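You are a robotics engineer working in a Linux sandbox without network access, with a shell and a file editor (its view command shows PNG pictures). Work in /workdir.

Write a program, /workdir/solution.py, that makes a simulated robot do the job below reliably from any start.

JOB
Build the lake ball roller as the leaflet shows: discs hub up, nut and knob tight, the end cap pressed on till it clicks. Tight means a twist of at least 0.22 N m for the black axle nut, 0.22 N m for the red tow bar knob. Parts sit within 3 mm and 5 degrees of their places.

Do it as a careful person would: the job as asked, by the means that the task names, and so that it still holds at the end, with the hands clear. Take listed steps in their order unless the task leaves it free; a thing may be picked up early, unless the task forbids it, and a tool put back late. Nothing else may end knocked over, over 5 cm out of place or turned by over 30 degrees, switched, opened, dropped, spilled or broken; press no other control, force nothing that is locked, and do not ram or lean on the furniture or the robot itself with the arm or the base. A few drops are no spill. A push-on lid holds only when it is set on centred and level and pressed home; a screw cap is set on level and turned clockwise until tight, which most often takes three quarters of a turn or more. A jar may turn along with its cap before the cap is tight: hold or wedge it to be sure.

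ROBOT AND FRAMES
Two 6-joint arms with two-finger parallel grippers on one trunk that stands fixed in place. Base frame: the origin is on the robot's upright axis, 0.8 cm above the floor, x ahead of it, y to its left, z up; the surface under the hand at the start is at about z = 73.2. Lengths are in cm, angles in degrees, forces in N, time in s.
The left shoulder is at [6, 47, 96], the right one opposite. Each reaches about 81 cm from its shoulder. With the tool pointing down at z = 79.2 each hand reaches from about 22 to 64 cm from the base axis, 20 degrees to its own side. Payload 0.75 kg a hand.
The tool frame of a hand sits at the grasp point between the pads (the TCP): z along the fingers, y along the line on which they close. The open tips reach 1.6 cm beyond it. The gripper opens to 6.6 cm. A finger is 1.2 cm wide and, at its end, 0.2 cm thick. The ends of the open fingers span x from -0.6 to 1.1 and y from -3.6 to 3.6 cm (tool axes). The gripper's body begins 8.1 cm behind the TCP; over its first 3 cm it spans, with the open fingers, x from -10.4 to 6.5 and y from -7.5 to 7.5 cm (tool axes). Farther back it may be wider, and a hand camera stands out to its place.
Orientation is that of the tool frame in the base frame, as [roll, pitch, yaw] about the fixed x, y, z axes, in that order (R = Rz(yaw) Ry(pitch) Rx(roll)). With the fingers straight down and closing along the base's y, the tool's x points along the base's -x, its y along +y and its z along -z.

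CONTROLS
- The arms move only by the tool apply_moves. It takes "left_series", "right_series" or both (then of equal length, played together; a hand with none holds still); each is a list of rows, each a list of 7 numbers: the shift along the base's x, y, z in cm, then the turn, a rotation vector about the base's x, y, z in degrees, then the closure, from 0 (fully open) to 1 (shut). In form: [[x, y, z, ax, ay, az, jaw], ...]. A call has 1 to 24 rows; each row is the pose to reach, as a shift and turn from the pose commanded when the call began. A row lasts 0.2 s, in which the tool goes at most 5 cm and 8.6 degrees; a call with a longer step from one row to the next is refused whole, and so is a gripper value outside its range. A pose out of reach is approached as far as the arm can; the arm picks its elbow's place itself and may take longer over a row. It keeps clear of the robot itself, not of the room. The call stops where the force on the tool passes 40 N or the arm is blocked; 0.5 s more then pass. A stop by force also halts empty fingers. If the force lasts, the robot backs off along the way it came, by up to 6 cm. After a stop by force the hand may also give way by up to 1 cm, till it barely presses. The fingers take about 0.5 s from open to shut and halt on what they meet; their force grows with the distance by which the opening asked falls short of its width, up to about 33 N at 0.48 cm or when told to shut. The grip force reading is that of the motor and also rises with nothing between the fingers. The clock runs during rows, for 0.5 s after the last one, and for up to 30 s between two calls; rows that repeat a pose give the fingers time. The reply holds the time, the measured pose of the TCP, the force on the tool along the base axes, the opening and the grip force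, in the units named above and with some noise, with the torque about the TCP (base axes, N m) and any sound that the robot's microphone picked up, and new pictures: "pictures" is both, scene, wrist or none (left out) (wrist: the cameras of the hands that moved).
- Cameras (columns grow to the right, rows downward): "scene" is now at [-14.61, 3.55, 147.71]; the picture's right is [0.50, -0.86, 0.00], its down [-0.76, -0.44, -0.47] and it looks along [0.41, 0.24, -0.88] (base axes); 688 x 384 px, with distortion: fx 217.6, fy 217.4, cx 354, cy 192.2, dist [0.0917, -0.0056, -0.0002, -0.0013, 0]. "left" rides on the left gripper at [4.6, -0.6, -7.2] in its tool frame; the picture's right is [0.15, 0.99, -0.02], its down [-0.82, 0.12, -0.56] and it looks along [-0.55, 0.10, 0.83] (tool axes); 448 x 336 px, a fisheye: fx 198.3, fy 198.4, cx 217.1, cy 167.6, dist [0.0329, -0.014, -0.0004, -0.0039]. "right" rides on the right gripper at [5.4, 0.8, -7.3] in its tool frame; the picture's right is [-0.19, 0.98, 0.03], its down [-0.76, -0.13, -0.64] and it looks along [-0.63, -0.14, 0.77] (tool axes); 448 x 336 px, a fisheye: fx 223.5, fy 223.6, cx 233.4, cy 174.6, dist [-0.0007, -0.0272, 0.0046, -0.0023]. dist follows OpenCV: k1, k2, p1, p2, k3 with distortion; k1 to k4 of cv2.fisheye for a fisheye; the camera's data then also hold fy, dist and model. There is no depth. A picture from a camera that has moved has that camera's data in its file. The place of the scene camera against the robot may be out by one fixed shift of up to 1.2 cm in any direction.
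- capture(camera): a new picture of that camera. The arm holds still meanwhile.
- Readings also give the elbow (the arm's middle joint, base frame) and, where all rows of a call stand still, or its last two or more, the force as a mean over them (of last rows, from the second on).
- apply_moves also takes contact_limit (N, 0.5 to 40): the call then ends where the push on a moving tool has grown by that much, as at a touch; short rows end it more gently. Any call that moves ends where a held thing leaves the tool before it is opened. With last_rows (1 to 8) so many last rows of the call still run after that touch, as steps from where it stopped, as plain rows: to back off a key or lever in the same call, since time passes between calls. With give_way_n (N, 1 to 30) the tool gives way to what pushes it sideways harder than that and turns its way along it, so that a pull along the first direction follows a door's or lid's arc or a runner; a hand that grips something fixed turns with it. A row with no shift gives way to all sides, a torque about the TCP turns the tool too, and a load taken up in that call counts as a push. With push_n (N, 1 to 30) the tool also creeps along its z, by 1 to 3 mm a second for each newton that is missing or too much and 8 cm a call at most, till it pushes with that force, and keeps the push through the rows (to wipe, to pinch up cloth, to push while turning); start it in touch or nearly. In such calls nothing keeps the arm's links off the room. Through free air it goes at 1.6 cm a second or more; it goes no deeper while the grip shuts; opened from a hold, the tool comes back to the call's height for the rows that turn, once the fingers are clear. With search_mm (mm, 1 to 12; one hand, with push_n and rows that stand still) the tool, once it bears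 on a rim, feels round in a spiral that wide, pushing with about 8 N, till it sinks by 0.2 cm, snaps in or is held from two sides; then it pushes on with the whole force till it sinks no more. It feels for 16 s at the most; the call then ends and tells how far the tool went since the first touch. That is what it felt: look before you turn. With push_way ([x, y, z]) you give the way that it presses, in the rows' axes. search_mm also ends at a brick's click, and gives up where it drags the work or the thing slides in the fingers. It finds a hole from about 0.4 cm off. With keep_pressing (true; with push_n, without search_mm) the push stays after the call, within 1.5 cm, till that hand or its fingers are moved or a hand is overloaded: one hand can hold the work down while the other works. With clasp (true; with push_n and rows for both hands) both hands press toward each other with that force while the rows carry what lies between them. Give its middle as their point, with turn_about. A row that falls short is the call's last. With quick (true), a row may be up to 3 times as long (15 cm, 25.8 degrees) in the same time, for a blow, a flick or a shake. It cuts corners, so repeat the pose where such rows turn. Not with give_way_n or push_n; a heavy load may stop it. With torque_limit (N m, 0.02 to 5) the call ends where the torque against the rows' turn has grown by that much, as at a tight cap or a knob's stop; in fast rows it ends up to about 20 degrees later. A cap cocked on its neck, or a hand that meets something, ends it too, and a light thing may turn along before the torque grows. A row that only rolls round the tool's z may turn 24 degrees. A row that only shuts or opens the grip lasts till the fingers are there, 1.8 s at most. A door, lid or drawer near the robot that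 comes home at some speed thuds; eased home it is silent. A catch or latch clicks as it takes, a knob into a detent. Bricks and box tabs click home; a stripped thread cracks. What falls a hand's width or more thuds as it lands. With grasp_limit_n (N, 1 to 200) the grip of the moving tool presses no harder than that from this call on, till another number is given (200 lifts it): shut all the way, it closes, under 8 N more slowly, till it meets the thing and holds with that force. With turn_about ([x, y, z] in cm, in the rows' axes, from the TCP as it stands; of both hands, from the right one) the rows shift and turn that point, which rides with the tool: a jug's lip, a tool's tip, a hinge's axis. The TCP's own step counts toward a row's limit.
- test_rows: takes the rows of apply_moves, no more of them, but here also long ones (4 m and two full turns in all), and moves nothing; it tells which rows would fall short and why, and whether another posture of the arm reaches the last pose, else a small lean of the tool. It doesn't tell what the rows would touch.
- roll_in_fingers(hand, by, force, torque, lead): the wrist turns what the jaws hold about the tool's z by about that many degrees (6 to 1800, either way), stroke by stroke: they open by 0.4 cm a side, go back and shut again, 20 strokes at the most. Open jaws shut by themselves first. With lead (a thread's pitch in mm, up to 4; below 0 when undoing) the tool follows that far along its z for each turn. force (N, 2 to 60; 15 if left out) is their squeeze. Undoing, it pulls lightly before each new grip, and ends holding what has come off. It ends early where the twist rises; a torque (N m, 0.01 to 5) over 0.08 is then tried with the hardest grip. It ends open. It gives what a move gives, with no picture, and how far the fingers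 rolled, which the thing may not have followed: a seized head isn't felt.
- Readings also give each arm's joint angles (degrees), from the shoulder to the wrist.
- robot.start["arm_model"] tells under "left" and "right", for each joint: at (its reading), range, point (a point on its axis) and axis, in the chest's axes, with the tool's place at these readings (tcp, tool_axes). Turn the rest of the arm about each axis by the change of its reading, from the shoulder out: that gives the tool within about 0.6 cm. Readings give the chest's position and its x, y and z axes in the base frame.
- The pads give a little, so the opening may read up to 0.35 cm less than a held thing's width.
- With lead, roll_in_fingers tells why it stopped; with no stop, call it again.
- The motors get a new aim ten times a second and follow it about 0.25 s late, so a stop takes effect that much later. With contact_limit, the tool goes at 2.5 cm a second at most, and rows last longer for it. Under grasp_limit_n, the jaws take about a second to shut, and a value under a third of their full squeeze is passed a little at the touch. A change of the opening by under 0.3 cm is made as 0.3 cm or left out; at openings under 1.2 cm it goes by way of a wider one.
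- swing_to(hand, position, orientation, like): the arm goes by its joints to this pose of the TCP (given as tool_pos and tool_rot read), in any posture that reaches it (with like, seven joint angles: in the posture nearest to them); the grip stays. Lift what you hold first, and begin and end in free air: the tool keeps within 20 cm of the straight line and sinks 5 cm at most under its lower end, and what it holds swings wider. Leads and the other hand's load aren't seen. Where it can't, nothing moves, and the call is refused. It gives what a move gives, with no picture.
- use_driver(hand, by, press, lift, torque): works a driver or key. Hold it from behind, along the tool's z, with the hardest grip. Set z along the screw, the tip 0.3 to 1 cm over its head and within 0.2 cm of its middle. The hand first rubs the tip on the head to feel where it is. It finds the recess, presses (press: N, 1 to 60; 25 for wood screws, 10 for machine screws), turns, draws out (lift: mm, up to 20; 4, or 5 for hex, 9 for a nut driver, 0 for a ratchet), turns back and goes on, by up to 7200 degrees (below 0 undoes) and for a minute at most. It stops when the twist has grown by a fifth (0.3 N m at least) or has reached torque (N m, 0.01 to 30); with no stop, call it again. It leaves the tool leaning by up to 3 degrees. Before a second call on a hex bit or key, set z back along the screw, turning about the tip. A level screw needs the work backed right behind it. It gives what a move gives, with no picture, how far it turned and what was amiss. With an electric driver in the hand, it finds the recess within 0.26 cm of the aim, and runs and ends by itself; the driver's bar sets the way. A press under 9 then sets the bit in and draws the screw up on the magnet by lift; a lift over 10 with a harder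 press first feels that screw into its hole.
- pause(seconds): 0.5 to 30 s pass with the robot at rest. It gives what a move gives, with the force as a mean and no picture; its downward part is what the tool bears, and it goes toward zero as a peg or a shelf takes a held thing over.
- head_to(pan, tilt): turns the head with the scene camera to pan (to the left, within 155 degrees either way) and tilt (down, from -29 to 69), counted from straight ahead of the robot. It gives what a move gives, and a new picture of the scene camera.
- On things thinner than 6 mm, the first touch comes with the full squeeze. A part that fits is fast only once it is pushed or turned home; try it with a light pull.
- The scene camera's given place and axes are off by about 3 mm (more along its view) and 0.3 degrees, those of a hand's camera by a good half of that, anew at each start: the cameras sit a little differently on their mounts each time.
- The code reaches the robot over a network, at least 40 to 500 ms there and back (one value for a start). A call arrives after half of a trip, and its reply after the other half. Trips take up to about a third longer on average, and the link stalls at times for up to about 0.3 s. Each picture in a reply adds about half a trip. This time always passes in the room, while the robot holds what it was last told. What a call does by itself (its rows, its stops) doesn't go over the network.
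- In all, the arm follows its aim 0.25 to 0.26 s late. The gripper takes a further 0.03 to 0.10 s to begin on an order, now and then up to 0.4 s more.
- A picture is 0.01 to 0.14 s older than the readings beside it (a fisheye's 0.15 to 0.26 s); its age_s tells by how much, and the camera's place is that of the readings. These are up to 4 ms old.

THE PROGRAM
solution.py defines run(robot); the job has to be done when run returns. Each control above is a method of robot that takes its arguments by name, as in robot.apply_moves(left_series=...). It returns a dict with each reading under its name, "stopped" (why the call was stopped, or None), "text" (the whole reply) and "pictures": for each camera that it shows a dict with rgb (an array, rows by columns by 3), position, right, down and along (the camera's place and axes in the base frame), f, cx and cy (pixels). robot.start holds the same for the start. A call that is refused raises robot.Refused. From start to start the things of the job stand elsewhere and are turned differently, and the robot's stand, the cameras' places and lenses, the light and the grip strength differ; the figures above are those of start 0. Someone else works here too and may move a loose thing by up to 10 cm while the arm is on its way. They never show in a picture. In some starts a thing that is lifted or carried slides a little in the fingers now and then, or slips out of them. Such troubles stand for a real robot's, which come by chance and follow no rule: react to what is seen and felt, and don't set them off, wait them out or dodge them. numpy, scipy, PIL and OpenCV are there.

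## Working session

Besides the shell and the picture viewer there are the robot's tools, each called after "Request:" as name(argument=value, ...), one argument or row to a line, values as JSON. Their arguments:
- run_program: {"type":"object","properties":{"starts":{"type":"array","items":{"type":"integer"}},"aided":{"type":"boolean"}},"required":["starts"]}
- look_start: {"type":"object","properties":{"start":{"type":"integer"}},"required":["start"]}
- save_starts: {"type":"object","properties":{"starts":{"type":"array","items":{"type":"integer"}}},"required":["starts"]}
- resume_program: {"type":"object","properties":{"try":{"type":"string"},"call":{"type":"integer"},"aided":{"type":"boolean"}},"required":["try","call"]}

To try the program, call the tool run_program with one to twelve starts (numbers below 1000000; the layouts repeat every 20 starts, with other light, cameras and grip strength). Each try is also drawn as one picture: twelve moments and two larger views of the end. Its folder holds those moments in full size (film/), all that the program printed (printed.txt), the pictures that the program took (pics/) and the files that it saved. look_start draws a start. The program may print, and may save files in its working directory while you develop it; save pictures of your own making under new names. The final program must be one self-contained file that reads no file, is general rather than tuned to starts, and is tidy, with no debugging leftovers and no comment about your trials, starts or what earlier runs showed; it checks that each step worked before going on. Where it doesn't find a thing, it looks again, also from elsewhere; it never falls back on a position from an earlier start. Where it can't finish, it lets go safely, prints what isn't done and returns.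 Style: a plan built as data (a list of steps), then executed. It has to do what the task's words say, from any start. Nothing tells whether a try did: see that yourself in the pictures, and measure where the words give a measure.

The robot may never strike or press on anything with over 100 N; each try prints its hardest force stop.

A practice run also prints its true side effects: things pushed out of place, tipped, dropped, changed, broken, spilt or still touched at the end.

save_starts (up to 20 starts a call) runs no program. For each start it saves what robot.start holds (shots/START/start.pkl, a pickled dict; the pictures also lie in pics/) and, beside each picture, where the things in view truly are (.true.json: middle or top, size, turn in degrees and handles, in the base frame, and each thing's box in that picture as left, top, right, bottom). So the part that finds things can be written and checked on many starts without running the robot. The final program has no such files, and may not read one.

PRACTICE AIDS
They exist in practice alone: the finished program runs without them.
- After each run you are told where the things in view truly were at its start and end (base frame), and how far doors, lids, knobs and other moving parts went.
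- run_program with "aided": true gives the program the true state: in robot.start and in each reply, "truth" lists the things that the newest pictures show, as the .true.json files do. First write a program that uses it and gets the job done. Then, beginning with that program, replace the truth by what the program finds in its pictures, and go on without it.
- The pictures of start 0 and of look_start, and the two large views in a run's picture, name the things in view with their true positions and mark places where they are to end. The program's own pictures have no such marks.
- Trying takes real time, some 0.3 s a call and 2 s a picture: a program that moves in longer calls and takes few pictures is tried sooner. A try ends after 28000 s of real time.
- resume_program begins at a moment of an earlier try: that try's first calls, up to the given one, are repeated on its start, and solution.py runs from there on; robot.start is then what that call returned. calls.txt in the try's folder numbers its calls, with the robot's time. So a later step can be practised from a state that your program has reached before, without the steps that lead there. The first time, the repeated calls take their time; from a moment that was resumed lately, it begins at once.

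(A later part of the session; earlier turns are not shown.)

```bash
cd /workdir && cat src/f_job.py src/g_plan.py
```

```text
# ---------------------------------------------------------------------------------------------
# Fitting the parts
# ---------------------------------------------------------------------------------------------

SEARCH = np.vstack([np.zeros((3, 3)), ring(0.8, 0, 3), -ring(0.8, 0, 3), ring(1.4, 0, 6), ring(2.3, 0, 9)])


def hover(kind):
    """Height over a rod's tip at which a part arrives."""
    return 2.5 + 0.3 * kind.grip


class Job(Bench):
    """The actions of which the plan is made."""

    TRIES = 6

    def __init__(self, robot):
        super().__init__(robot)
        self.placed = None      # the rod on which the part of the present step already is
        self.done = 0  # DEV

    def approach(self, load, rod, depths):
        """The easiest way down a rod for a load: its cost, azimuth, bank and the lowest of these heights reached."""
        arm, options = self.left.arm, [(np.inf, 0, 0, 0)]
        space = Space(arm, self.posts(rod), self.map.table, opening(load.kind))
        seat = self.seat(rod, load.kind, 0)
        for turn, bank in product((0, 180), range(-8, 9, 2)) if load.kind is BAR else product(range(0, 360, 10), [0]):
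            azimuth, banked, worst = heading(seat[:, 0]) + turn, replace(load, bank=bank), 0
            cost = 0.2 * abs(wrap(azimuth - heading(seat[:3, 3] - arm.shoulder) - 30)) + 25 * abs(bank)
            for height in (rod.top + hover(load.kind), rod.top + 1, *depths):
                q = arm.joints(banked.tool_at(seat[:3, 3] + height * UP, azimuth), 3)
                if q is None:
                    break
                worst = max(worst, 2 * strain(q) + cramp(max(space.clearance(q), 0.2)))
                if height < rod.top:
                    options.append((cost + worst + 12 * height, azimuth, bank, height))
        return min(options)

    def sight_tip(self, view, rod, reach):
        """Corrects the place of a rod by a picture of its tip, or of the nut on it."""
        guess = self.on_rod(rod, rod.top)
        if rod.stack and rod.stack[-1][0] in (NUT, KNOB):
            nut = view.inspect(rod.stack[-1][0], self.seat(rod, *rod.stack[-1]), 2 * reach)
            seen = None if nut is None else nut[:3, 3]
        else:
            seen = view.seek_tip(guess, reach)
        if seen is not None:
            rod.offset = rod.offset + (seen - guess) * (1 - UP)
            rod.sighted = True

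    def bring(self, kind, rod, depths):
        """Fetches a part and holds it just over a rod's tip. Returns the azimuth and the height to go down to."""
        hand, rods = self.left, self.rods.values() if kind is BAR else [rod]

        def over(rise):
            return self.seat(rod, kind, rod.top + rise)[:3, 3]

        ways = {lean: self.approach(Load.usual(kind, lean - 2), rod, depths) for lean in LEANS if LEANS[lean] < DETOUR}
        best = min(ways, key=lambda lean: ways[lean][0] + LEANS[lean])
        least, azimuth, bank, _ = ways[best]
        if np.isinf(least):
            raise Trouble(f'the {rod.name} is out of reach')
        self.awkward = {(kind, lean): np.clip(way[0] - least, 0, DETOUR) for lean, way in ways.items()}
        if not rod.sighted or rod.level > SHOULDER - 1 or kind is SLEEVE:
            usual, hand.jaw = replace(Load.usual(kind, best), bank=bank), 0
            self.go(hand, usual.tool_at(over(1.2 - kind.grip), azimuth), hold=2, picture=True)
            view = self.view(hand)
            for each in rods:
                self.sight_tip(view, each, 0.3 if each.stack else 0.7)
        load = self.fetch(kind)
        cost, azimuth, load.bank, lowest = self.approach(load, rod, depths)
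        note('approach', np.array([cost - 12 * depths[-1], azimuth, load.bank, lowest, load.lean]))
        if cost > least + 600:
            raise Trouble(f'the {kind.name} does not get to the {rod.name} as it is held')
        self.go(hand, load.tool_at(over(hover(kind)), azimuth), picture=True)
        self.check_hold()
        if kind is BAR:
            held = load.tool_at(over(0), azimuth) @ load.pose
            azimuth += wrap(heading(self.seat(rod, kind, 0)[:, 0]) - heading(held[:, 0]), 180)
        hand.slide(load.tool_at(over(0.5), azimuth), 0.8)
        hand.way_out = load.tool_at(over(2.5), azimuth)
        return azimuth, lowest

    def holding_at(self, rod, height, azimuth, aside=0):
        load = self.left.load
        return load.tool_at(self.seat(rod, load.kind, height)[:3, 3] + aside, azimuth)

    def check_hold(self):
        """Parts that are pressed on need a better hold than those that slide home."""
        load = self.left.load
        if self.regard(self.left) > (0.35 if load.kind in (NUT, KNOB, CAP) else 0.8) or load.lean > 55:
            raise Trouble(f'the {load.kind.name} has shifted in the fingers')

    def held_back(self, pose, pace=0.4):
        """Goes down to a pose. Returns by how much the load stays above it, counting the side bar's tipping."""
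        hand, load = self.left, self.left.load
        hand.sink(pose, pace, picture=load.kind is BAR)
        if load.kind is BAR:
            self.check_hold()
        note('held', hand.miss(pose, load.foot), (pose @ load.pose)[2, 0] / DEG, ft(hand)[:3])
        return hand.miss(pose, load.foot)[2] + abs((pose @ load.pose)[2, 0]) * ROD_SPAN / 2

    def work_past(self, rod, azimuth, ledge, play):
        """Brings the load past a ledge on which it may catch, feeling round for the way."""
        hand, load = self.left, self.left.load
        for attempt, aside in enumerate(SEARCH * play):
            above, below = (self.holding_at(rod, ledge + rise, azimuth, aside) for rise in (0.35, -0.6))
            if attempt or np.hypot(*hand.miss(above, load.foot)[:2]) > 0.5 * play:
                hand.settle(above, load.foot, max(0.45 * play, 0.06), 1.5 if ledge == rod.top else 0.7)
            short = self.held_back(below)
            if 0.17 < short < 0.42:
                short = self.held_back(shifted(below, -0.3 * UP)) - 0.12
            note('past', ledge, attempt, short)
            if short < 0.3:
                return
            hand.slide(above, 0.5, learn=False, picture=True)
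            self.check_hold()
        raise Trouble(f'the {load.kind.name} does not go on')

    def lower(self, pose, pace=0.4):
        if self.held_back(pose, pace) > 0.7 and self.held_back(pose, pace) > 0.9:
            raise Trouble(f'the {self.left.load.kind.name} jams')

    def enter(self, rod, level):
        rod.stack.append((self.left.load.kind, level))
        self.placed = rod

    def strike_off(self):
        if self.placed:
            self.placed.stack.pop()
        self.placed = None

    def let_go(self, rod):
        """Leaves the load on the rod and takes the hand up and off."""
        hand, kind = self.left, self.left.load.kind
        hand.way_out = shifted(hand.way_out, -(0.5 + kind.grip) * UP)
        hand.release(opening(kind))
        hand.withdraw(hold=2, picture=True)
        if kind not in (BAR, CAP):
            self.sight_tip(self.view(hand), rod, 0.3)

    def check(self, rod):
        """Looks whether the topmost part sits where it belongs; if it lies on the table, it is fitted anew."""
        hand, (kind, level) = self.left, rod.stack[-1]
        seat, tip = self.seat(rod, kind, level), self.on_rod(rod, 31.5)
        back = np.interp(level + kind.height, [14, 27], [9.5, 5])
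        for azimuth in heading(tip - hand.arm.shoulder) + np.array([30, 75, -30]):
            poses = [pose_of(tip - back * rot_z(azimuth)[:, 0], leaning(azimuth, lean)) for lean in (25, 35, 10)]
            for pose in [pose for pose in poses if hand.arm.joints(pose) is not None][:1]:
                hand.jaw = 0
                self.go(hand, pose, hold=2, picture=True)
                view = self.view(hand)
                if view.inspect(kind, seat, 0.6) is not None if kind is BAR else view.shows(kind, seat):
                    return
        self.upset.add(kind.name)
        self.look_round()
        if sum(thing.credit > 1.5 for thing in self.map.present(kind)) > self.wanted(kind):
            self.strike_off()
        raise Trouble(f'the {kind.name} is not seen in its place')

    def thread(self, kind, rod):
        """Guides a part over a rod's tip and shoulder, as far down as the hand can go, and lets it slide home."""
        hand = self.left
        if not self.placed:
            depths = np.maximum(rod.top - kind.grip - np.array([4.5, 5.5, 6.5, 7.5]), rod.level)
            azimuth, lowest = self.bring(kind, rod, np.minimum(depths, max(SHOULDER - 1.5, rod.level)))
            self.work_past(rod, azimuth, rod.top, 0.3)
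            self.enter(rod, rod.level)
            hand.sink(self.holding_at(rod, SHOULDER + 0.5, azimuth), 0.6, picture=True)
            self.regard(hand)
            if SHOULDER + 0.5 + kind.height < rod.top:
                self.sight_tip(self.view(hand), rod, 0.3)
            self.work_past(rod, azimuth, SHOULDER, 0.14)
            self.lower(self.holding_at(rod, lowest, azimuth), 1.0)
            self.let_go(rod)
        self.check(rod)

    def bridge(self, kind, rod):
        """Lays the side bar over the taller rod, then sways it about that one until it is over the other too."""
        hand, other = self.left, min(each.top for each in self.rods.values())
        if not self.placed:
            azimuth, _ = self.bring(kind, rod, [SHOULDER])
            self.work_past(rod, azimuth, rod.top, 0.13)
            self.enter(rod, SHOULDER)
            for sway in (1.2, 0.6, 1.8, 1.2, 2.5):
                self.lower(self.holding_at(rod, other + 0.3, azimuth))
                poses = [turned(self.holding_at(rod, other + 0.3 - share, azimuth),
                                sway * np.sin(6 * np.pi * share) * UP, self.on_rod(rod, 0))
                         for share in np.linspace(0, 1, 37)]
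                hand.follow([hand.posture(pose) for pose in poses], keep=True, learn=False)
                if self.held_back(shifted(poses[-1], -0.2 * UP)) < 0.5:
                    break
            self.lower(self.holding_at(rod, SHOULDER - 0.1, azimuth), 0.6)
            self.let_go(rod)
        self.check(rod)

    def screw_on(self, kind, rod):
        """Sets a nut or knob level on its thread and turns it tight."""
        hand, start = self.left, BAR_TOP + THREAD
        if not self.placed:
            azimuth, _ = self.bring(kind, rod, [start])
            self.work_past(rod, azimuth, rod.top, 0.1)
            self.lower(self.holding_at(rod, start - 0.3, azimuth))
            rod.flats, rod.pad, rod.turns = hand.azimuth, np.array([0.3, hand.load.foot[1], 1.0]), 0.0
            self.enter(rod, start)
            self.let_go(rod)
        self.check(rod)
        self.tighten(rod)
        self.check(rod)

    def stroke(self, rod, pose_at):
        """The easiest way to turn a nut, as the lean and the azimuths from which and to which the hand turns."""
        arm, options = self.left.arm, []
        space = Space(arm, self.posts(rod), self.map.table, 4.8)
        for lean in (-8, -15, -22, -29, -36, -43):
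            costs = []
            for azimuth in range(0, 360, 20):
                postures = [arm.joints(shifted(pose_at(azimuth, lean), rise * UP)) for rise in (0, 4)]
                if any(q is None for q in postures) or abs(postures[0][5]) > 150:
                    costs.append(np.inf)
                else:
                    q = postures[0]
                    costs.append(strain(q) + 2 * max(0, 72 - q[2]) + 10 / np.clip(space.clearance(q), 0.01, 1))
            for first, sweep in product(range(18), (60, 120, 180)):
                cost = np.roll(costs, -first)[:1 + sweep // 20].max() - lean + 6000 / sweep
                options.append((cost, lean, 20 * first + sweep, 20 * first))
        cost, lean, start, end = min(options)
        note('stroke', np.array(min(options)))
        if np.isinf(cost):
            raise Trouble(f'the hand cannot turn at the {rod.name}')
        return lean, start, end

    def tighten(self, rod):
        """Turns a nut or knob down, stroke by stroke, until it has resisted well beyond the twist asked for."""
        hand, kind, firm = self.left, rod.stack[-1][0], 0

        def pose_at(azimuth, lean):
            return pose_of(self.on_rod(rod, rod.stack[-1][1] + 1.5), leaning(azimuth, lean)) @ pose_of(-rod.pad)

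        def turn(a, b, step, **options):
            azimuths = np.linspace(a, b, 2 + int(abs(a - b) / step))[1:]
            return hand.follow([hand.posture(pose_at(azimuth, lean)) for azimuth in azimuths], **options)

        lean, start, end = self.stroke(rod, pose_at)
        begin, hand.jaw = start - (start - rod.flats) % 60, 1 - 4.8 / hand.OPEN
        self.go(hand, shifted(pose_at(begin, lean), 4 * UP))
        hand.way_out = hand.pose
        hand.slide(pose_at(begin, lean), 1.0)
        while firm < 4:
            hand.grip(0)
            if abs(hand.width - kind.span) > 0.6 or rod.turns > 3 * THREAD / PITCH:
                raise Trouble(f'the {kind.name} does not get tight')
            azimuth, wary = begin, firm > 0
            while firm < 4 and azimuth > end + 2:
                target = max(azimuth - 5, end) if wary else end
                stopped = turn(azimuth, target, 6, learn=False, hold=2, **({} if wary else {'torque_limit': 0.3}))
                azimuth = target + wrap(hand.azimuth - target) if stopped and not wary else target
                if not stopped:
                    firm = (firm + 1 + (hand.twist > 0.55)) * (hand.twist > 0.3)
                wary = bool(stopped) or firm > 0
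                note('turn', rod.turns, hand.width, azimuth - start, hand.twist, firm, ft(hand), hand.miss(pose_at(azimuth, lean), rod.pad))
            rod.turns, begin = rod.turns + (begin - azimuth) / 360, start
            rod.stack[-1] = kind, BAR_TOP + max(THREAD - PITCH * rod.turns, 0) * (firm < 4)
            rod.flats, hand.way_out = hand.azimuth, shifted(pose_at(azimuth, lean), 4 * UP)
            hand.grip(4.8)
            if firm < 4:
                turn(azimuth, start, 8)
                hand.way_out = shifted(pose_at(start, lean), 4 * UP)
        hand.withdraw()
        if rod.turns * PITCH < THREAD - 0.3:
            raise Trouble(f'the {kind.name} has seized before it is down')

    def press_on(self, kind, rod):
        """Sets a cap on a rod's tip and presses it home."""
        hand, level = self.left, rod.top - CAP_DEPTH
        if not self.placed:
            azimuth, _ = self.bring(kind, rod, [level])
            hand.heard = ''
            self.work_past(rod, azimuth, rod.top, 0.1)
            self.lower(self.holding_at(rod, level, azimuth))
            rod.pad = FINGER_TIP + hand.load.foot * [0, 1, 0]
            self.enter(rod, level)
            self.let_go(rod)
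        self.check(rod)
        if not hand.clicked:
            self.press(rod)
            self.check(rod)

    def press(self, rod):
        """Presses on a cap with the shut fingers, harder step by step, until it is heard to take."""
        hand, (kind, level) = self.left, rod.stack[-1]
        azimuth, hand.jaw = self.approach(Load.usual(kind, 30), rod, [level])[1], 1
        middle = self.on_rod(rod, level + kind.height) - 0.35 * rot_z(azimuth)[:, 0]    # leaning tips bear ahead
        for aside in 0.3 * SEARCH[2:6]:
            touch = pose_of(middle + aside, leaning(azimuth, 30)) @ pose_of(-rod.pad)
            self.go(hand, shifted(touch, 3 * UP))
            hand.way_out = hand.pose
            hand.settle(shifted(touch, UP), rod.pad, 0.1)
            for rise in np.arange(0.8, -3.0, -0.2):
                stopped = hand.slide(shifted(touch, rise * UP), 0.4, shifted(touch, (rise + 0.2) * UP), learn=False)
                note('press', rise, hand.miss(touch, rod.pad), ft(hand), hand.heard)
                if stopped or hand.clicked:
                    break
            hand.follow([hand.q], learn=False)
            hand.withdraw()
            if hand.clicked:
                return
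        raise Trouble(f'the {kind.name} does not click')

    def free_hands(self):
        """Takes both hands out of where they are and puts down what they hold."""
        for hand in (self.left, self.right):
            if hand.jaw == 1 and not hand.load:
                hand.grip(hand.width + 1.8)
            hand.withdraw()
            if hand.lost:
                kind, hand.lost = hand.lost, None
                self.upset.add(kind.name)
                hand.grip(opening(kind), hold=8, picture=True)
                self.take_in(hand.view())
            if hand.load:
                self.strike_off()
                self.put_down(hand)
        self.park(self.right)

    def stand_clear(self):
        self.park(self.left)

    def attempt(self, step):
        """Tries a step several times. Returns what stood in its way at last, or None."""
        arguments = (step.kind, self.rods[step.rod]) if step.kind else ()
        self.placed = obstacle = None
        for _ in range(self.TRIES):
            try:
                if obstacle:
                    self.free_hands()
                step.action(self, *arguments)
                return None
            except (Trouble, self.robot.Refused) as trouble:
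                obstacle = str(trouble)
                note('TROUBLE', obstacle)
                print(f'{step}: {obstacle}')
                for rod in self.rods.values():
                    rod.sighted = False
        return obstacle

    def carry_out(self, plan):
        for index, step in enumerate(plan):
            if index < self.done: continue  # DEV
            self.done = index; checkpoint(self, str(step))  # DEV
            obstacle = self.attempt(step)
            if obstacle:
                self.attempt(Step(Job.free_hands))
                self.attempt(Step(Job.stand_clear))
                print(f'Stopped because {obstacle}. Not done:', '; '.join(map(str, plan[index:-1][:2])))
                return
        checkpoint(self, 'end')  # DEV
        print('The roller is built.')


# ---------------------------------------------------------------------------------------------
# The leaflet's steps
# ---------------------------------------------------------------------------------------------

@dataclass(frozen=True)
class Step:
    action: Callable
    kind: Kind = None
    rod: str = None

    def __str__(self):
        name = self.action.__name__.replace('_', ' ')
        return f'{name} {self.kind.name} ({self.rod})' if self.kind else name


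AXLE_STACK = (BUSH, ORANGE, SPACER, GREEN, SPACER, GREEN, SPACER, GREEN, SPACER, ORANGE, BUSH)
TOW_BAR_STACK = (SLEEVE, BOBBIN, SLEEVE)
PLAN = [
    Step(Job.survey),
    Step(Job.make_room),
    *[Step(Job.thread, kind, 'axle') for kind in AXLE_STACK],
    *[Step(Job.thread, kind, 'tow bar') for kind in TOW_BAR_STACK],
    Step(Job.bridge, BAR, 'axle'),
    Step(Job.screw_on, NUT, 'axle'),
    Step(Job.screw_on, KNOB, 'tow bar'),
    Step(Job.press_on, CAP, 'axle'),
    Step(Job.stand_clear),
]


def run(robot):
    Job(robot).carry_out(PLAN)
```

```bash
cd /workdir && cat src/f_bench.py
```

```text
# ---------------------------------------------------------------------------------------------
# The bench: looking round, picking up and putting down
# ---------------------------------------------------------------------------------------------

SHOULDER = 22.5                 # height at which the rods narrow to their threaded tips
BAR_TOP = SHOULDER + BAR.height
CAP_DEPTH = 0.85                # how far the tip goes into the cap
THREAD, PITCH = 0.75, 0.125     # way of a nut from the start of its thread to its seat, and in one turn
DETOUR = 130                    # cost of a grasp that only serves to put the part elsewhere
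# Cost of each lean of a grasp; at the first, the hand's camera looks down along the part.
LEANS = {35: 0, 40: 25, 28: 35, 43.5: 50, 48: 60, 20: 80,
         10: 140, 0: 145, -15: 155, -30: 165, -40: 175, -50: 190, -58: 240}
PARKED = {'left': pose_of([18, 62, 112], leaning(220, 0)), 'right': pose_of([20, -52, 112], leaning(180, 0))}
OUTLOOKS = {                    # x, y, azimuth and lean of the survey's pictures
    'right': [(42, -26, 180, 0), (36, -8, 100, 25), (42, -30, 0, 30), (38, -18, -50, 20)],
    'left': [(42, 58, 180, 0), (42, 14, 180, 0), (34, 2, -100, 20), (42, 28, -55, 30), (44, 50, -30, 30),
             (40, 64, 60, 30), (42, 36, 30, 30), (38, 14, 0, 25)],
}
ROBOT = [post((-10, 0), 0, 83.8, 0, 56.4, 140), post((-10, 0), 0, 92, 0, 48, 130)]


@dataclass(eq=False)
class Rod:
    """One of the frame's two upright rods."""
    name: str
    along: float                # its place on the frame
    top: float
    stack: list = field(default_factory=list)       # its parts, each with the height of its foot
    offset: np.ndarray = field(default_factory=lambda: np.zeros(3))
    sighted: bool = False
    flats: float = 0.0          # azimuth at which the fingers take its nut
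    pad: np.ndarray = None      # point of the tool that is on its axis while turning or pressing
    turns: float = 0.0

    @property
    def level(self):
        """Height of the stack's top."""
        return self.stack[-1][1] + self.stack[-1][0].height if self.stack else 0.8


@dataclass
class Load:
    """A part in the fingers."""
    kind: Kind
    pose: np.ndarray            # in the tool's frame
    width: float                # of the fingers on it
    home: tuple = None          # place, height of the stand and azimuth at which it was taken
    bank: float = 0.0           # sideways tilt at which it is carried, to reach farther

    @classmethod
    def usual(cls, kind, lean):
        return cls(kind, np.linalg.inv(grasp_pose(kind, np.zeros(3), 0, lean)), kind.span)

    @classmethod
    def between_pads(cls, kind, pose, width):
        """The pads set a part's axis square to the line on which they close."""
        axis, top = pose[:3, 2], carry(pose, kind.height * UP)
        return cls(kind, turned(pose, np.cross(axis, axis * [1, 0, 1]) / DEG, top), width)

    @property
    def foot(self):
        return self.pose[:3, 3]

    @property
    def lean(self):
        """The tool's lean at which the part is upright."""
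        return np.arctan2(self.pose[0, 2], -self.pose[2, 2]) / DEG

    @property
    def points(self):
        body = self.kind.body
        outline = lattice((-7.6, 7.6), (-2, 2), (0, 0.8)) if self.kind is BAR else body[::1 + len(body) // 40]
        return carry(self.pose, outline)

    def tipped(self, turn):
        """A fallen part as it will be when the hand's lean has changed by this turn."""
        kind, axes = self.kind.rises_to, leaning(0, self.lean + turn).T @ rot_z(180 * (turn < 0))
        return Load(kind, pose_of(carry(self.pose, self.kind.pivot * UP) - kind.pivot * axes[:, 2], axes), self.width)

    def tool_at(self, foot, azimuth):
        axes = rot(self.bank * rot_z(azimuth)[:, 0]) @ leaning(azimuth, self.lean)
        return pose_of(foot - axes @ self.foot, axes)


@dataclass
class Grasp:
    """A way to take a thing from the table or to set it down."""
    cost: float = np.inf
    hand: Hand = None
    thing: Thing = None
    azimuth: float = 0.0
    lean: float = 0.0
    room: float = 0.0
    final: bool = False         # whether the part can be fitted, or a fallen one raised, as it is then held

    def __lt__(self, other):
        return self.cost < other.cost

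    @property
    def skew(self):
        """Angle between the fingers and the flat sides of the part."""
        period = self.thing.kind.period
        return wrap(self.azimuth - self.thing.yaw, period) if period else 0.0

    @property
    def tipping(self):
        """The change of lean that raises a fallen part; 0 if the table leaves no room for it."""
        kind = self.thing.kind
        senses = (1, -1) if kind.ends_alike else [np.sign(np.cos((self.azimuth - self.thing.yaw) * DEG))]
        turns = [sense * min(kind.tilt, 90) for sense in senses]
        return next((turn for turn in turns if -50 <= self.lean + turn <= 41 and abs(self.skew) < 1), 0)


def grasp_pose(kind, foot, azimuth, lean):
    """Tool pose at which the part's axis runs through the lowest corner of the pads."""
    axes, side = leaning(azimuth, lean), np.sign(lean)
    forward = side * np.interp(abs(lean), [0, 25], [-0.55, 0.15])
    height = max(kind.grip, min(kind.height - 0.7, 1.8)) if lean < -52 else kind.grip
    return pose_of(foot + height * UP + forward * rot_z(azimuth)[:, 0] - axes @ [0.45 - 0.55 * side, 0, 1.6], axes)


def opening(kind, room=1.0):
    return min(Hand.OPEN, kind.span + 1.2 + min(room, 1.0) + (kind is BAR))


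def strain(q):
    """A cost for postures near the joints' ends, a stretched elbow or a straight wrist."""
    left = np.minimum(q - Arm.LOW, Arm.HIGH - q)
    return float(np.maximum(0, [20, 12, 28, 20, 24, 15] - left) @ [1, 1, 2, 1, 2, 1])


def cramp(room):
    """A cost for having little room."""
    return 60 / min(room, 3) ** 2 if room > 0.15 else np.inf


def blocks(kind, place, foot, yaw):
    if kind.period == 180:
        return [post(place, 0, foot + kind.height, yaw, *2 * abs(kind.body[:, :2]).max(0))]
    if kind in (ORANGE, GREEN):
        return [post(place, kind.radius, foot + 0.4), post(place, kind.span / 2, foot + kind.height)]
    return [post(place, kind.radius, foot + kind.height)]


class Bench:
    """Both hands and all that is on the table."""

    def __init__(self, robot):
        self.robot = robot
        self.left, self.right = Hand(robot, 'left'), Hand(robot, 'right')
        self.map = Map([self.left.arm, self.right.arm])
        self.rods = {'axle': Rod('axle', 2.88, 26.6), 'tow bar': Rod('tow bar', 2.88 - ROD_SPAN, 24.8)}
        self.frame, self.walls, self.stands, self.ground = None, [], [], None
        self.upset = set()      # names of the parts that may have fallen over
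        self.missed = []        # places and azimuths at which nothing was got hold of
        self.awkward = {}       # by kind and lean: the extra cost of fitting a part that is held so

    def on_rod(self, rod, height):
        return carry(self.frame, [rod.along, 0, 0]) * (1 - UP) + (self.map.table + height) * UP + rod.offset

    def seat(self, rod, kind, height):
        """Pose of a part on a rod; the side bar goes on both."""
        axle, tow = (self.on_rod(each, height) for each in self.rods.values())
        if kind is BAR:
            return pose_of((axle + tow) / 2, rot_z(heading(axle - tow)))
        return pose_of(self.on_rod(rod, height), rot_z(rod.flats))

    def wanted(self, kind):
        """How many parts of a kind are neither fitted nor in a hand."""
        used = [part for rod in self.rods.values() for part, _ in rod.stack]
        used += [hand.load.kind for hand in (self.left, self.right) if hand.load]
        return max(kind.count - sum(part.name == kind.name for part in used), 0)

    def loose(self, *kinds):
        return [thing for kind in kinds or PARTS for thing in self.map.present(kind)[:self.wanted(kind)]]

    def thing_posts(self, thing):
        return blocks(thing.kind, thing.place, self.map.table + thing.rest, thing.yaw)

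    def work_posts(self, skip=None):
        """The frame and what is on it. Of the rod to be skipped, only the wide and the low parts."""
        table, yaw = self.map.table, heading(self.frame[:, 0])
        posts = [post(self.frame[:, 3], 0, table + 1.6, yaw, 27, 3)]
        for rod in self.rods.values():
            if rod is not skip:
                posts.append(post(self.on_rod(rod, 0), 0.75, table + rod.top + 0.3))
            for kind, level in rod.stack:
                if rod is not skip or level < rod.level - 3 or kind.radius > 5:
                    posts += blocks(kind, self.seat(rod, kind, 0)[:, 3], table + level, yaw)
        return posts

    def roller_posts(self):
        """The room that the finished roller takes."""
        axle, tow = (self.on_rod(rod, 0) for rod in self.rods.values())
        table = self.map.table
        return [post(axle, ORANGE.radius, table + 20),
                post((axle + tow) / 2, 0, table + 25, heading(axle - tow), *BAR_SIZE)]

    def posts(self, skip=None):
        if self.frame is None:
            return ROBOT + [post((60, 20), 0, self.map.table + 28, 0, 44, 110)]
        posts, loose = ROBOT + self.walls + self.work_posts(skip), self.loose()
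        for thing in self.map.things:
            if thing.there and thing is not skip and (thing in loose or thing.credit > 0.8 and thing.kind is not CLAMP):
                posts += self.thing_posts(thing)
        return posts

    def go(self, hand, pose, **options):
        goal, load = hand.posture(pose), hand.load
        width, points = (load.width, load.points) if load else (hand.OPEN, ())
        hand.travel(goal, Space(hand.arm, self.posts() + self.stands, self.map.table, width, points), **options)

    def park(self, hand):
        if np.linalg.norm(hand.pose[:3, 3] - PARKED[hand.name][:3, 3]) > 4:
            self.go(hand, PARKED[hand.name])

    def take_in(self, view):
        kinds = [kind for kind in KINDS + FALLEN if kind.name in self.upset or self.wanted(kind) and not kind.tilt]
        if view.looks_down:
            self.map.add(view, kinds, [] if self.frame is None else self.work_posts()[1:])
        else:
            view.sort_colours(self.map.table)
        return view

    def look(self, hand, pose):
        self.go(hand, pose, hold=2, picture=True)
        return self.take_in(hand.view())

    def view(self, hand):
        view = hand.view()
        view.sort_colours(self.map.table)
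        return view

    def look_round(self, enough=lambda: False):
        """Pictures from the head and from both hands, all over the table or until there are enough."""
        for hand in (self.left, self.right):
            hand.jaw = 0
            self.park(hand)
        scene = self.take_in(View(self.robot.head_to(pan=18, tilt=52)['pictures']['scene']))
        for hand in (self.right, self.left):
            for x, y, azimuth, lean in OUTLOOKS[hand.name]:
                if not enough():
                    self.look(hand, pose_of([x, y, 110], leaning(azimuth, lean)))
            self.park(self.right)
        return scene

    def survey(self):
        """Finds the frame, the parts and what else is in the way. The table reaches at least as far as the parts."""
        for hand in (self.left, self.right):
            hand.regain()
        scene = self.look_round()
        if self.map.frame() is None:
            raise Trouble('the frame is not found')
        self.frame = self.map.frame()
        self.map.place_view(scene)
        self.walls, self.stands = self.find_walls(scene), self.guess_stands()
        sure = [thing for thing in self.loose(*KINDS) if thing.credit > 1]
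        feet = [ring(1.5 if t.kind is BAR else t.kind.radius, 0)[:, :2] + t.place for t in sure]
        self.ground = cv2.convexHull(np.vstack(feet).astype('f4'))

    def find_walls(self, scene):
        """The leaflet and the walls: wide, light areas that hide the table's wood behind the frame and the parts."""
        xs, ys = np.arange(self.frame[0, 3] + 9, 110), self.frame[1, 3] + np.arange(-16, 104)
        spots = np.stack(np.meshgrid(xs, ys, [self.map.table]), -1)[:, :, 0]
        hidden = scene.sample(~scene.wood & ~scene.colours['black'][-1], scene.project(spots)) > 0.5
        for thing in self.loose():
            hidden &= np.linalg.norm(spots[..., :2] - thing.place, axis=2) > thing.kind.radius + 1
        hidden = cv2.morphologyEx(hidden.astype('u1'), cv2.MORPH_CLOSE, np.ones((3, 3)))
        hidden = cv2.morphologyEx(hidden, cv2.MORPH_OPEN, np.ones((15, 15)))
        bands = []
        for y, front in [(y, xs[row.argmax()]) for y, row in zip(ys, hidden) if row.any()]:
            if not bands or y - bands[-1][-1][1] > 1.5 or abs(front - bands[-1][0][0]) > 3:
                bands.append([])
            bands[-1].append((front, y))
        return [post((min(band)[0] + 20, np.mean(band, 0)[1]), 1.5, self.map.table + 29, 0, 38, len(band))
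                for band in bands]

    def guess_stands(self):
        """Where the wooden stands under the side bar and the sleeves may be."""
        sleeves, table = [t.place for t in self.loose(SLEEVE)], self.map.table
        posts = [post(t.place, 2, table + BAR.rest, t.yaw, 7, 6) for t in self.loose(BAR)]
        if sleeves:
            posts.append(post(np.mean(sleeves, 0), 2, table + 3.2, heading(self.frame[:, 0]), 9, 4))
        return posts

    def grasps(self, hand, thing, posts, leans=LEANS):
        """Ways for a hand to take a thing, the best first."""
        kind, foot = thing.kind, self.map.pose(thing)[:3, 3]
        space = Space(hand.arm, posts, self.map.table, opening(kind, 0.3))
        stands = [[*p[:-1], 1e3] for p in self.stands if not thing.rest]
        tried = [azimuth for place, azimuth in self.missed if gap(foot, place) < 1.5]
        options = [Grasp()]
        for lean in leans:
            least = LEANS.get(lean, 0)
            if kind.tilt or hand is self.right:
                least = 0.4 * least + DETOUR * (not kind.tilt)
            else:
                least += self.awkward.get((kind, lean), 0)
            step = 2 if lean < -45 else 6
            for azimuth in thing.yaw + np.arange(0, 360, step) if least + 20 < min(options).cost else ():
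                grasp, tool = Grasp(least, hand, thing, azimuth, lean), grasp_pose(kind, foot, azimuth, lean)
                low = hand.arm.joints(tool) if abs(grasp.skew) < 25 else None
                high = None if low is None else hand.arm.joints(shifted(tool, 6 * UP))
                if high is None:
                    continue
                if abs(grasp.skew) > 1 or kind.tilt and not grasp.tipping:
                    grasp.cost = max(least, DETOUR) + 20 + 2 * abs(grasp.skew)
                grasp.final = grasp.cost < DETOUR
                if stands:
                    grasp.cost += 25 * max(0, 1 - distances(carry(tool, space.points[:24]), stands).min())
                grasp.cost += max(strain(low), strain(high)) + 0.2 * effort(high, hand.q)
                grasp.cost += 150 * sum(abs(wrap(azimuth - each)) < 25 for each in tried)
                if grasp.cost < min(options).cost + 30:
                    grasp.room = min(space.clearance(q, True) for q in (low, (low + high) / 2, high))
                    grasp.cost += cramp(grasp.room)
                    options.append(grasp)
        return sorted(options)

    def best_grasp(self, thing, posts):
        best = self.grasps(self.left, thing, posts)[0]
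        return best if best.cost < DETOUR else min(best, self.grasps(self.right, thing, posts)[0])

    def locate(self, grasp):
        """Looks at a thing from just above its grasp. Gives its pose and the azimuth for it, if it is as planned."""
        hand, thing, kind = grasp.hand, grasp.thing, grasp.thing.kind
        planned, skew = self.map.pose(thing), grasp.skew
        view = self.look(hand, shifted(grasp_pose(kind, planned[:3, 3], grasp.azimuth, grasp.lean), 6 * UP))
        reversed_ends = kind.tilt and not kind.ends_alike and abs(wrap(thing.yaw - heading(planned[:, 0]))) > 90
        if thing.kind is not kind or reversed_ends:
            return None
        if kind.tilt and not view.looks_down:
            return planned, grasp.azimuth
        seen = view.inspect(kind, self.map.pose(thing), 1.3) if thing.there else None
        if seen is None and thing.there and thing.rest:
            thing.rest = 0
            seen = view.inspect(kind, self.map.pose(thing), 1.8)
        if seen is None:
            thing.there = False
            self.missed.append((thing.place, grasp.azimuth))
            self.upset.add(kind.name)
            self.take_in(hand.view())
            return None
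        twist = wrap(heading(seen[:, 0]) + skew - grasp.azimuth, kind.period) if kind.period else 0
        if abs(twist) > 10 or gap(seen[:, 3], planned[:, 3]) > 0.8:
            self.map.move(thing, seen)
            return None
        return pose_of([*seen[:2, 3], self.map.table + thing.rest], seen[:3, :3]), grasp.azimuth + twist

    def close_on(self, grasp, pose, azimuth):
        """Goes down round a thing and shuts the fingers. Gives its pose between them, or None if it is not held."""
        hand, thing, kind = grasp.hand, grasp.thing, grasp.thing.kind
        in_sight = grasp.lean >= 0 and not kind.tilt
        beneath = 0.5 * (kind is BAR and thing.rest > 0)    # on its stand, the thin bar can be taken deeper
        tool = grasp_pose(kind, pose[:3, 3] - beneath * UP, azimuth, grasp.lean)
        hand.way_out = shifted(tool, (6 + beneath) * UP)
        hand.slide(tool)
        miss = hand.miss(tool, FINGER_TIP)
        note('down', miss)
        if np.linalg.norm(miss) > 0.8:
            return None
        resting = np.clip(miss[2], 0, max(0.4 - kind.grip, beneath))    # the tips may be on the table or the stand
        if np.hypot(*miss[:2]) > 0.25 or abs(miss[2] - resting) > 0.2:
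            hand.settle(shifted(tool, resting * UP), FINGER_TIP, 0.15)
        hand.grip(0, picture=in_sight)
        note('grip', hand.width)
        if not -0.6 < hand.width - kind.span < 0.3 + 0.05 * abs(grasp.skew):
            return None
        return self.view(hand).inspect(kind, pose, 0.9) if in_sight else pose

    def pick(self, grasp):
        """Takes a thing from the table, if it is still to be had there."""
        hand, thing, kind = grasp.hand, grasp.thing, grasp.thing.kind
        tipping, width = grasp.tipping, opening(kind, grasp.room)
        note('pick', hand.name, kind.name, thing.place, np.array([grasp.cost, grasp.azimuth, grasp.lean, grasp.room, grasp.skew, kind.tilt, tipping]))
        hand.jaw = 1 - width / hand.OPEN
        found = self.locate(grasp)
        if not found:
            return
        pose, azimuth = found
        self.missed.append((pose[:2, 3], azimuth))
        taken = self.close_on(grasp, pose, azimuth)
        if taken is None:
            hand.grip(width)
            hand.withdraw(hold=2, picture=True)
            self.upset.add(kind.name)
            thing.there = self.take_in(hand.view()).inspect(thing.kind, self.map.pose(thing), 1.3) is not None
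            return
        self.missed.pop()
        thing.there, load = False, Load.between_pads(kind, np.linalg.inv(hand.pose) @ taken, hand.width)
        hand.load = replace(load.tipped(tipping) if tipping else load, home=(pose[:2, 3], thing.rest, azimuth))
        hand.withdraw()

    def regard(self, hand):
        """Measures anew how the part sits in the fingers. Returns how far it has moved, infinite if it is not seen."""
        view, load, kind = self.view(hand), hand.load, hand.load.kind
        long = kind is BAR
        rises, pitches = np.arange(0, kind.grip - kind.height, -0.4), range(-15, 16, 3) if long else [0]
        starts = [hand.pose @ load.pose @ pose_of(rise * UP, rot_y(pitch)) for rise, pitch in product(rises, pitches)]
        pose = view.seek_face(kind.face, starts, 0.6)
        pose, support = view.fit_face(kind.face, pose, 0.5, 3 * bool(kind.period), 5 * long)
        pose = np.linalg.inv(hand.pose) @ pose
        note('regard', (np.linalg.inv(load.pose) @ pose)[:3, 3], support, hand.width - load.width)
        if support < 0.5:
            return np.inf
        shift, top = (pose - load.pose)[:3, 3], carry(pose, kind.height * UP)
        ahead, lever = shift @ np.cross([0, 1, 0], pose[:3, 2]), (top - FINGER_TIP) @ pose[:3, 2] - 0.6
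        pivoted = kind is SLEEVE and lever > 2 and abs(ahead) > 0.06
        load.pose = turned(pose, [0, np.arctan(ahead / lever) / DEG * pivoted, 0], top)
        return np.linalg.norm(shift)

    def free_spot(self, hand):
        """How to set the load down where the left hand can always take it, or else where it came from."""
        load, (place, rest, azimuth) = hand.load, hand.load.home
        options = [Grasp(2000, hand, Thing(load.kind, place, azimuth, rest), azimuth)]
        posts, later = self.posts(), self.posts() + self.roller_posts()
        spots = np.array([[x, y, self.map.table] for x in np.arange(24, 66, 1.5) for y in np.arange(-22, 80, 1.5)
                          if cv2.pointPolygonTest(self.ground, (x, y), True) > min(load.kind.radius, 2.5) + 0.5])
        room = distances(spots, [[*p[:-1], 1e3] for p in later + self.stands]).min(1) - load.kind.radius
        reach = np.array([np.hypot(*(spots - each.arm.shoulder)[:, :2].T) for each in (self.left, hand)])
        shelter = np.minimum(distances(spots, self.roller_posts() + ROBOT).min(1), 12)
        rank = np.maximum(reach.max(0), 58) - np.minimum(reach.min(0), 30) - 3 * np.minimum(room, 5) - shelter
        rank[room < 1.2] = np.inf
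        while len(options) < 25 and np.isfinite(rank.min()) and min(options).cost > 60 + DETOUR * (hand is self.right):
            spot = spots[rank.argmin()]
            rank[np.linalg.norm(spots - spot, axis=1) < 2.5] = np.inf
            thing = Thing(load.kind, spot[:2], heading(spot - self.left.arm.shoulder) + 30, 0)
            grasp = self.grasps(hand, thing, posts, [load.lean])[0]
            if grasp.cost < np.inf:
                grasp.thing.yaw = heading((load.tool_at(spot, grasp.azimuth) @ load.pose)[:, 0])
                again = self.grasps(self.left, grasp.thing, later, list(LEANS)[:5])[0]
                grasp.cost += again.cost + 500 * (not again.final)
            options.append(grasp)
        return min(options)

    def put_down(self, hand):
        hand.load.bank = 0
        load, grasp = hand.load, self.free_spot(hand)
        spot = self.map.pose(grasp.thing)[:3, 3]
        in_sight = load.lean > 0 and not load.kind.tilt
        self.go(hand, load.tool_at(spot + 5 * UP, grasp.azimuth), picture=in_sight)
        if in_sight:
            self.regard(hand)
        hand.way_out = load.tool_at(spot + 6 * UP, grasp.azimuth)
        spot[2] += max(self.map.table - carry(load.tool_at(spot, grasp.azimuth), FINGER_TIP)[2], 0)
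        hand.slide(load.tool_at(spot - 0.1 * UP, grasp.azimuth), 1.5, learn=False)
        for _ in range(3):
            above = carry(hand.pose, load.foot)[2] - spot[2]
            if above > 0.1:
                hand.sink(shifted(hand.pose, -min(above + 0.05, 0.4) * UP), 0.4)
        placed = hand.pose @ load.pose
        note('put', spot, placed[:3, 3], np.array([grasp.cost, grasp.azimuth, grasp.room]))
        hand.release(opening(load.kind, grasp.room))
        self.map.move(grasp.thing, placed)
        hand.withdraw()

    def choose(self, things):
        """The best grasp of one of these things or, where there is none, of the neighbour that may be in the way."""
        best = min(self.best_grasp(thing, self.posts(thing)) for thing in things)
        if best.cost > 600:
            fixed = ROBOT + self.walls + self.work_posts()
            free = min(self.best_grasp(thing, fixed) for thing in things)
            if free.cost > best.cost - 200 or free.cost == np.inf:
                return best
            tool = grasp_pose(free.thing.kind, self.map.pose(free.thing)[:3, 3], free.azimuth, free.lean)
            points = carry(tool, hand_points(opening(free.thing.kind)))
            neighbour = min((t for t in self.loose() if t is not free.thing), default=free.thing,
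                            key=lambda thing: distances(points, self.thing_posts(thing)).min())
            return min(best, self.best_grasp(neighbour, self.posts(neighbour)))
        return best

    def shift(self, grasp):
        """Moves a thing to a better place."""
        if grasp.hand is self.right:
            self.park(self.left)
        self.pick(grasp)
        if grasp.hand.load:
            self.put_down(grasp.hand)
        self.park(self.right)

    def make_room(self):
        """Moves parts away from where the growing roller would bar the way to them."""
        fixed = ROBOT + self.walls + self.work_posts()

        def hemmed(thing):
            later = self.best_grasp(thing, fixed + self.roller_posts()).cost
            return later > DETOUR and later > self.best_grasp(thing, fixed).cost + 60

        known = {}
        for _ in range(12):
            known.update({thing: hemmed(thing) for thing in self.loose() if thing not in known})
            things = [thing for thing in self.loose() if known[thing]]
            grasp = self.choose(things) if things else Grasp()
            if grasp.cost == np.inf:
                return
            self.shift(grasp)

    def fetch(self, kind):
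        """Gets a part of this kind into the left hand."""
        for _ in range(10):
            if not self.loose(kind):
                self.upset.add(kind.name)
                self.look_round(lambda: any(thing.credit > 1.5 and thing.nearest < 50 for thing in self.loose(kind)))
            if not self.loose(kind):
                raise Trouble(f'no {kind.name} is found')
            grasp = self.choose(self.loose(kind))
            if grasp.cost == np.inf:
                for thing in self.loose(kind):
                    thing.there = False
                raise Trouble(f'the {kind.name} is out of reach')
            if grasp.final and grasp.thing.kind is kind:
                self.pick(grasp)
            else:
                self.shift(grasp)
            if self.left.load:
                return self.left.load
        raise Trouble(f'the {kind.name} cannot be picked up')
```

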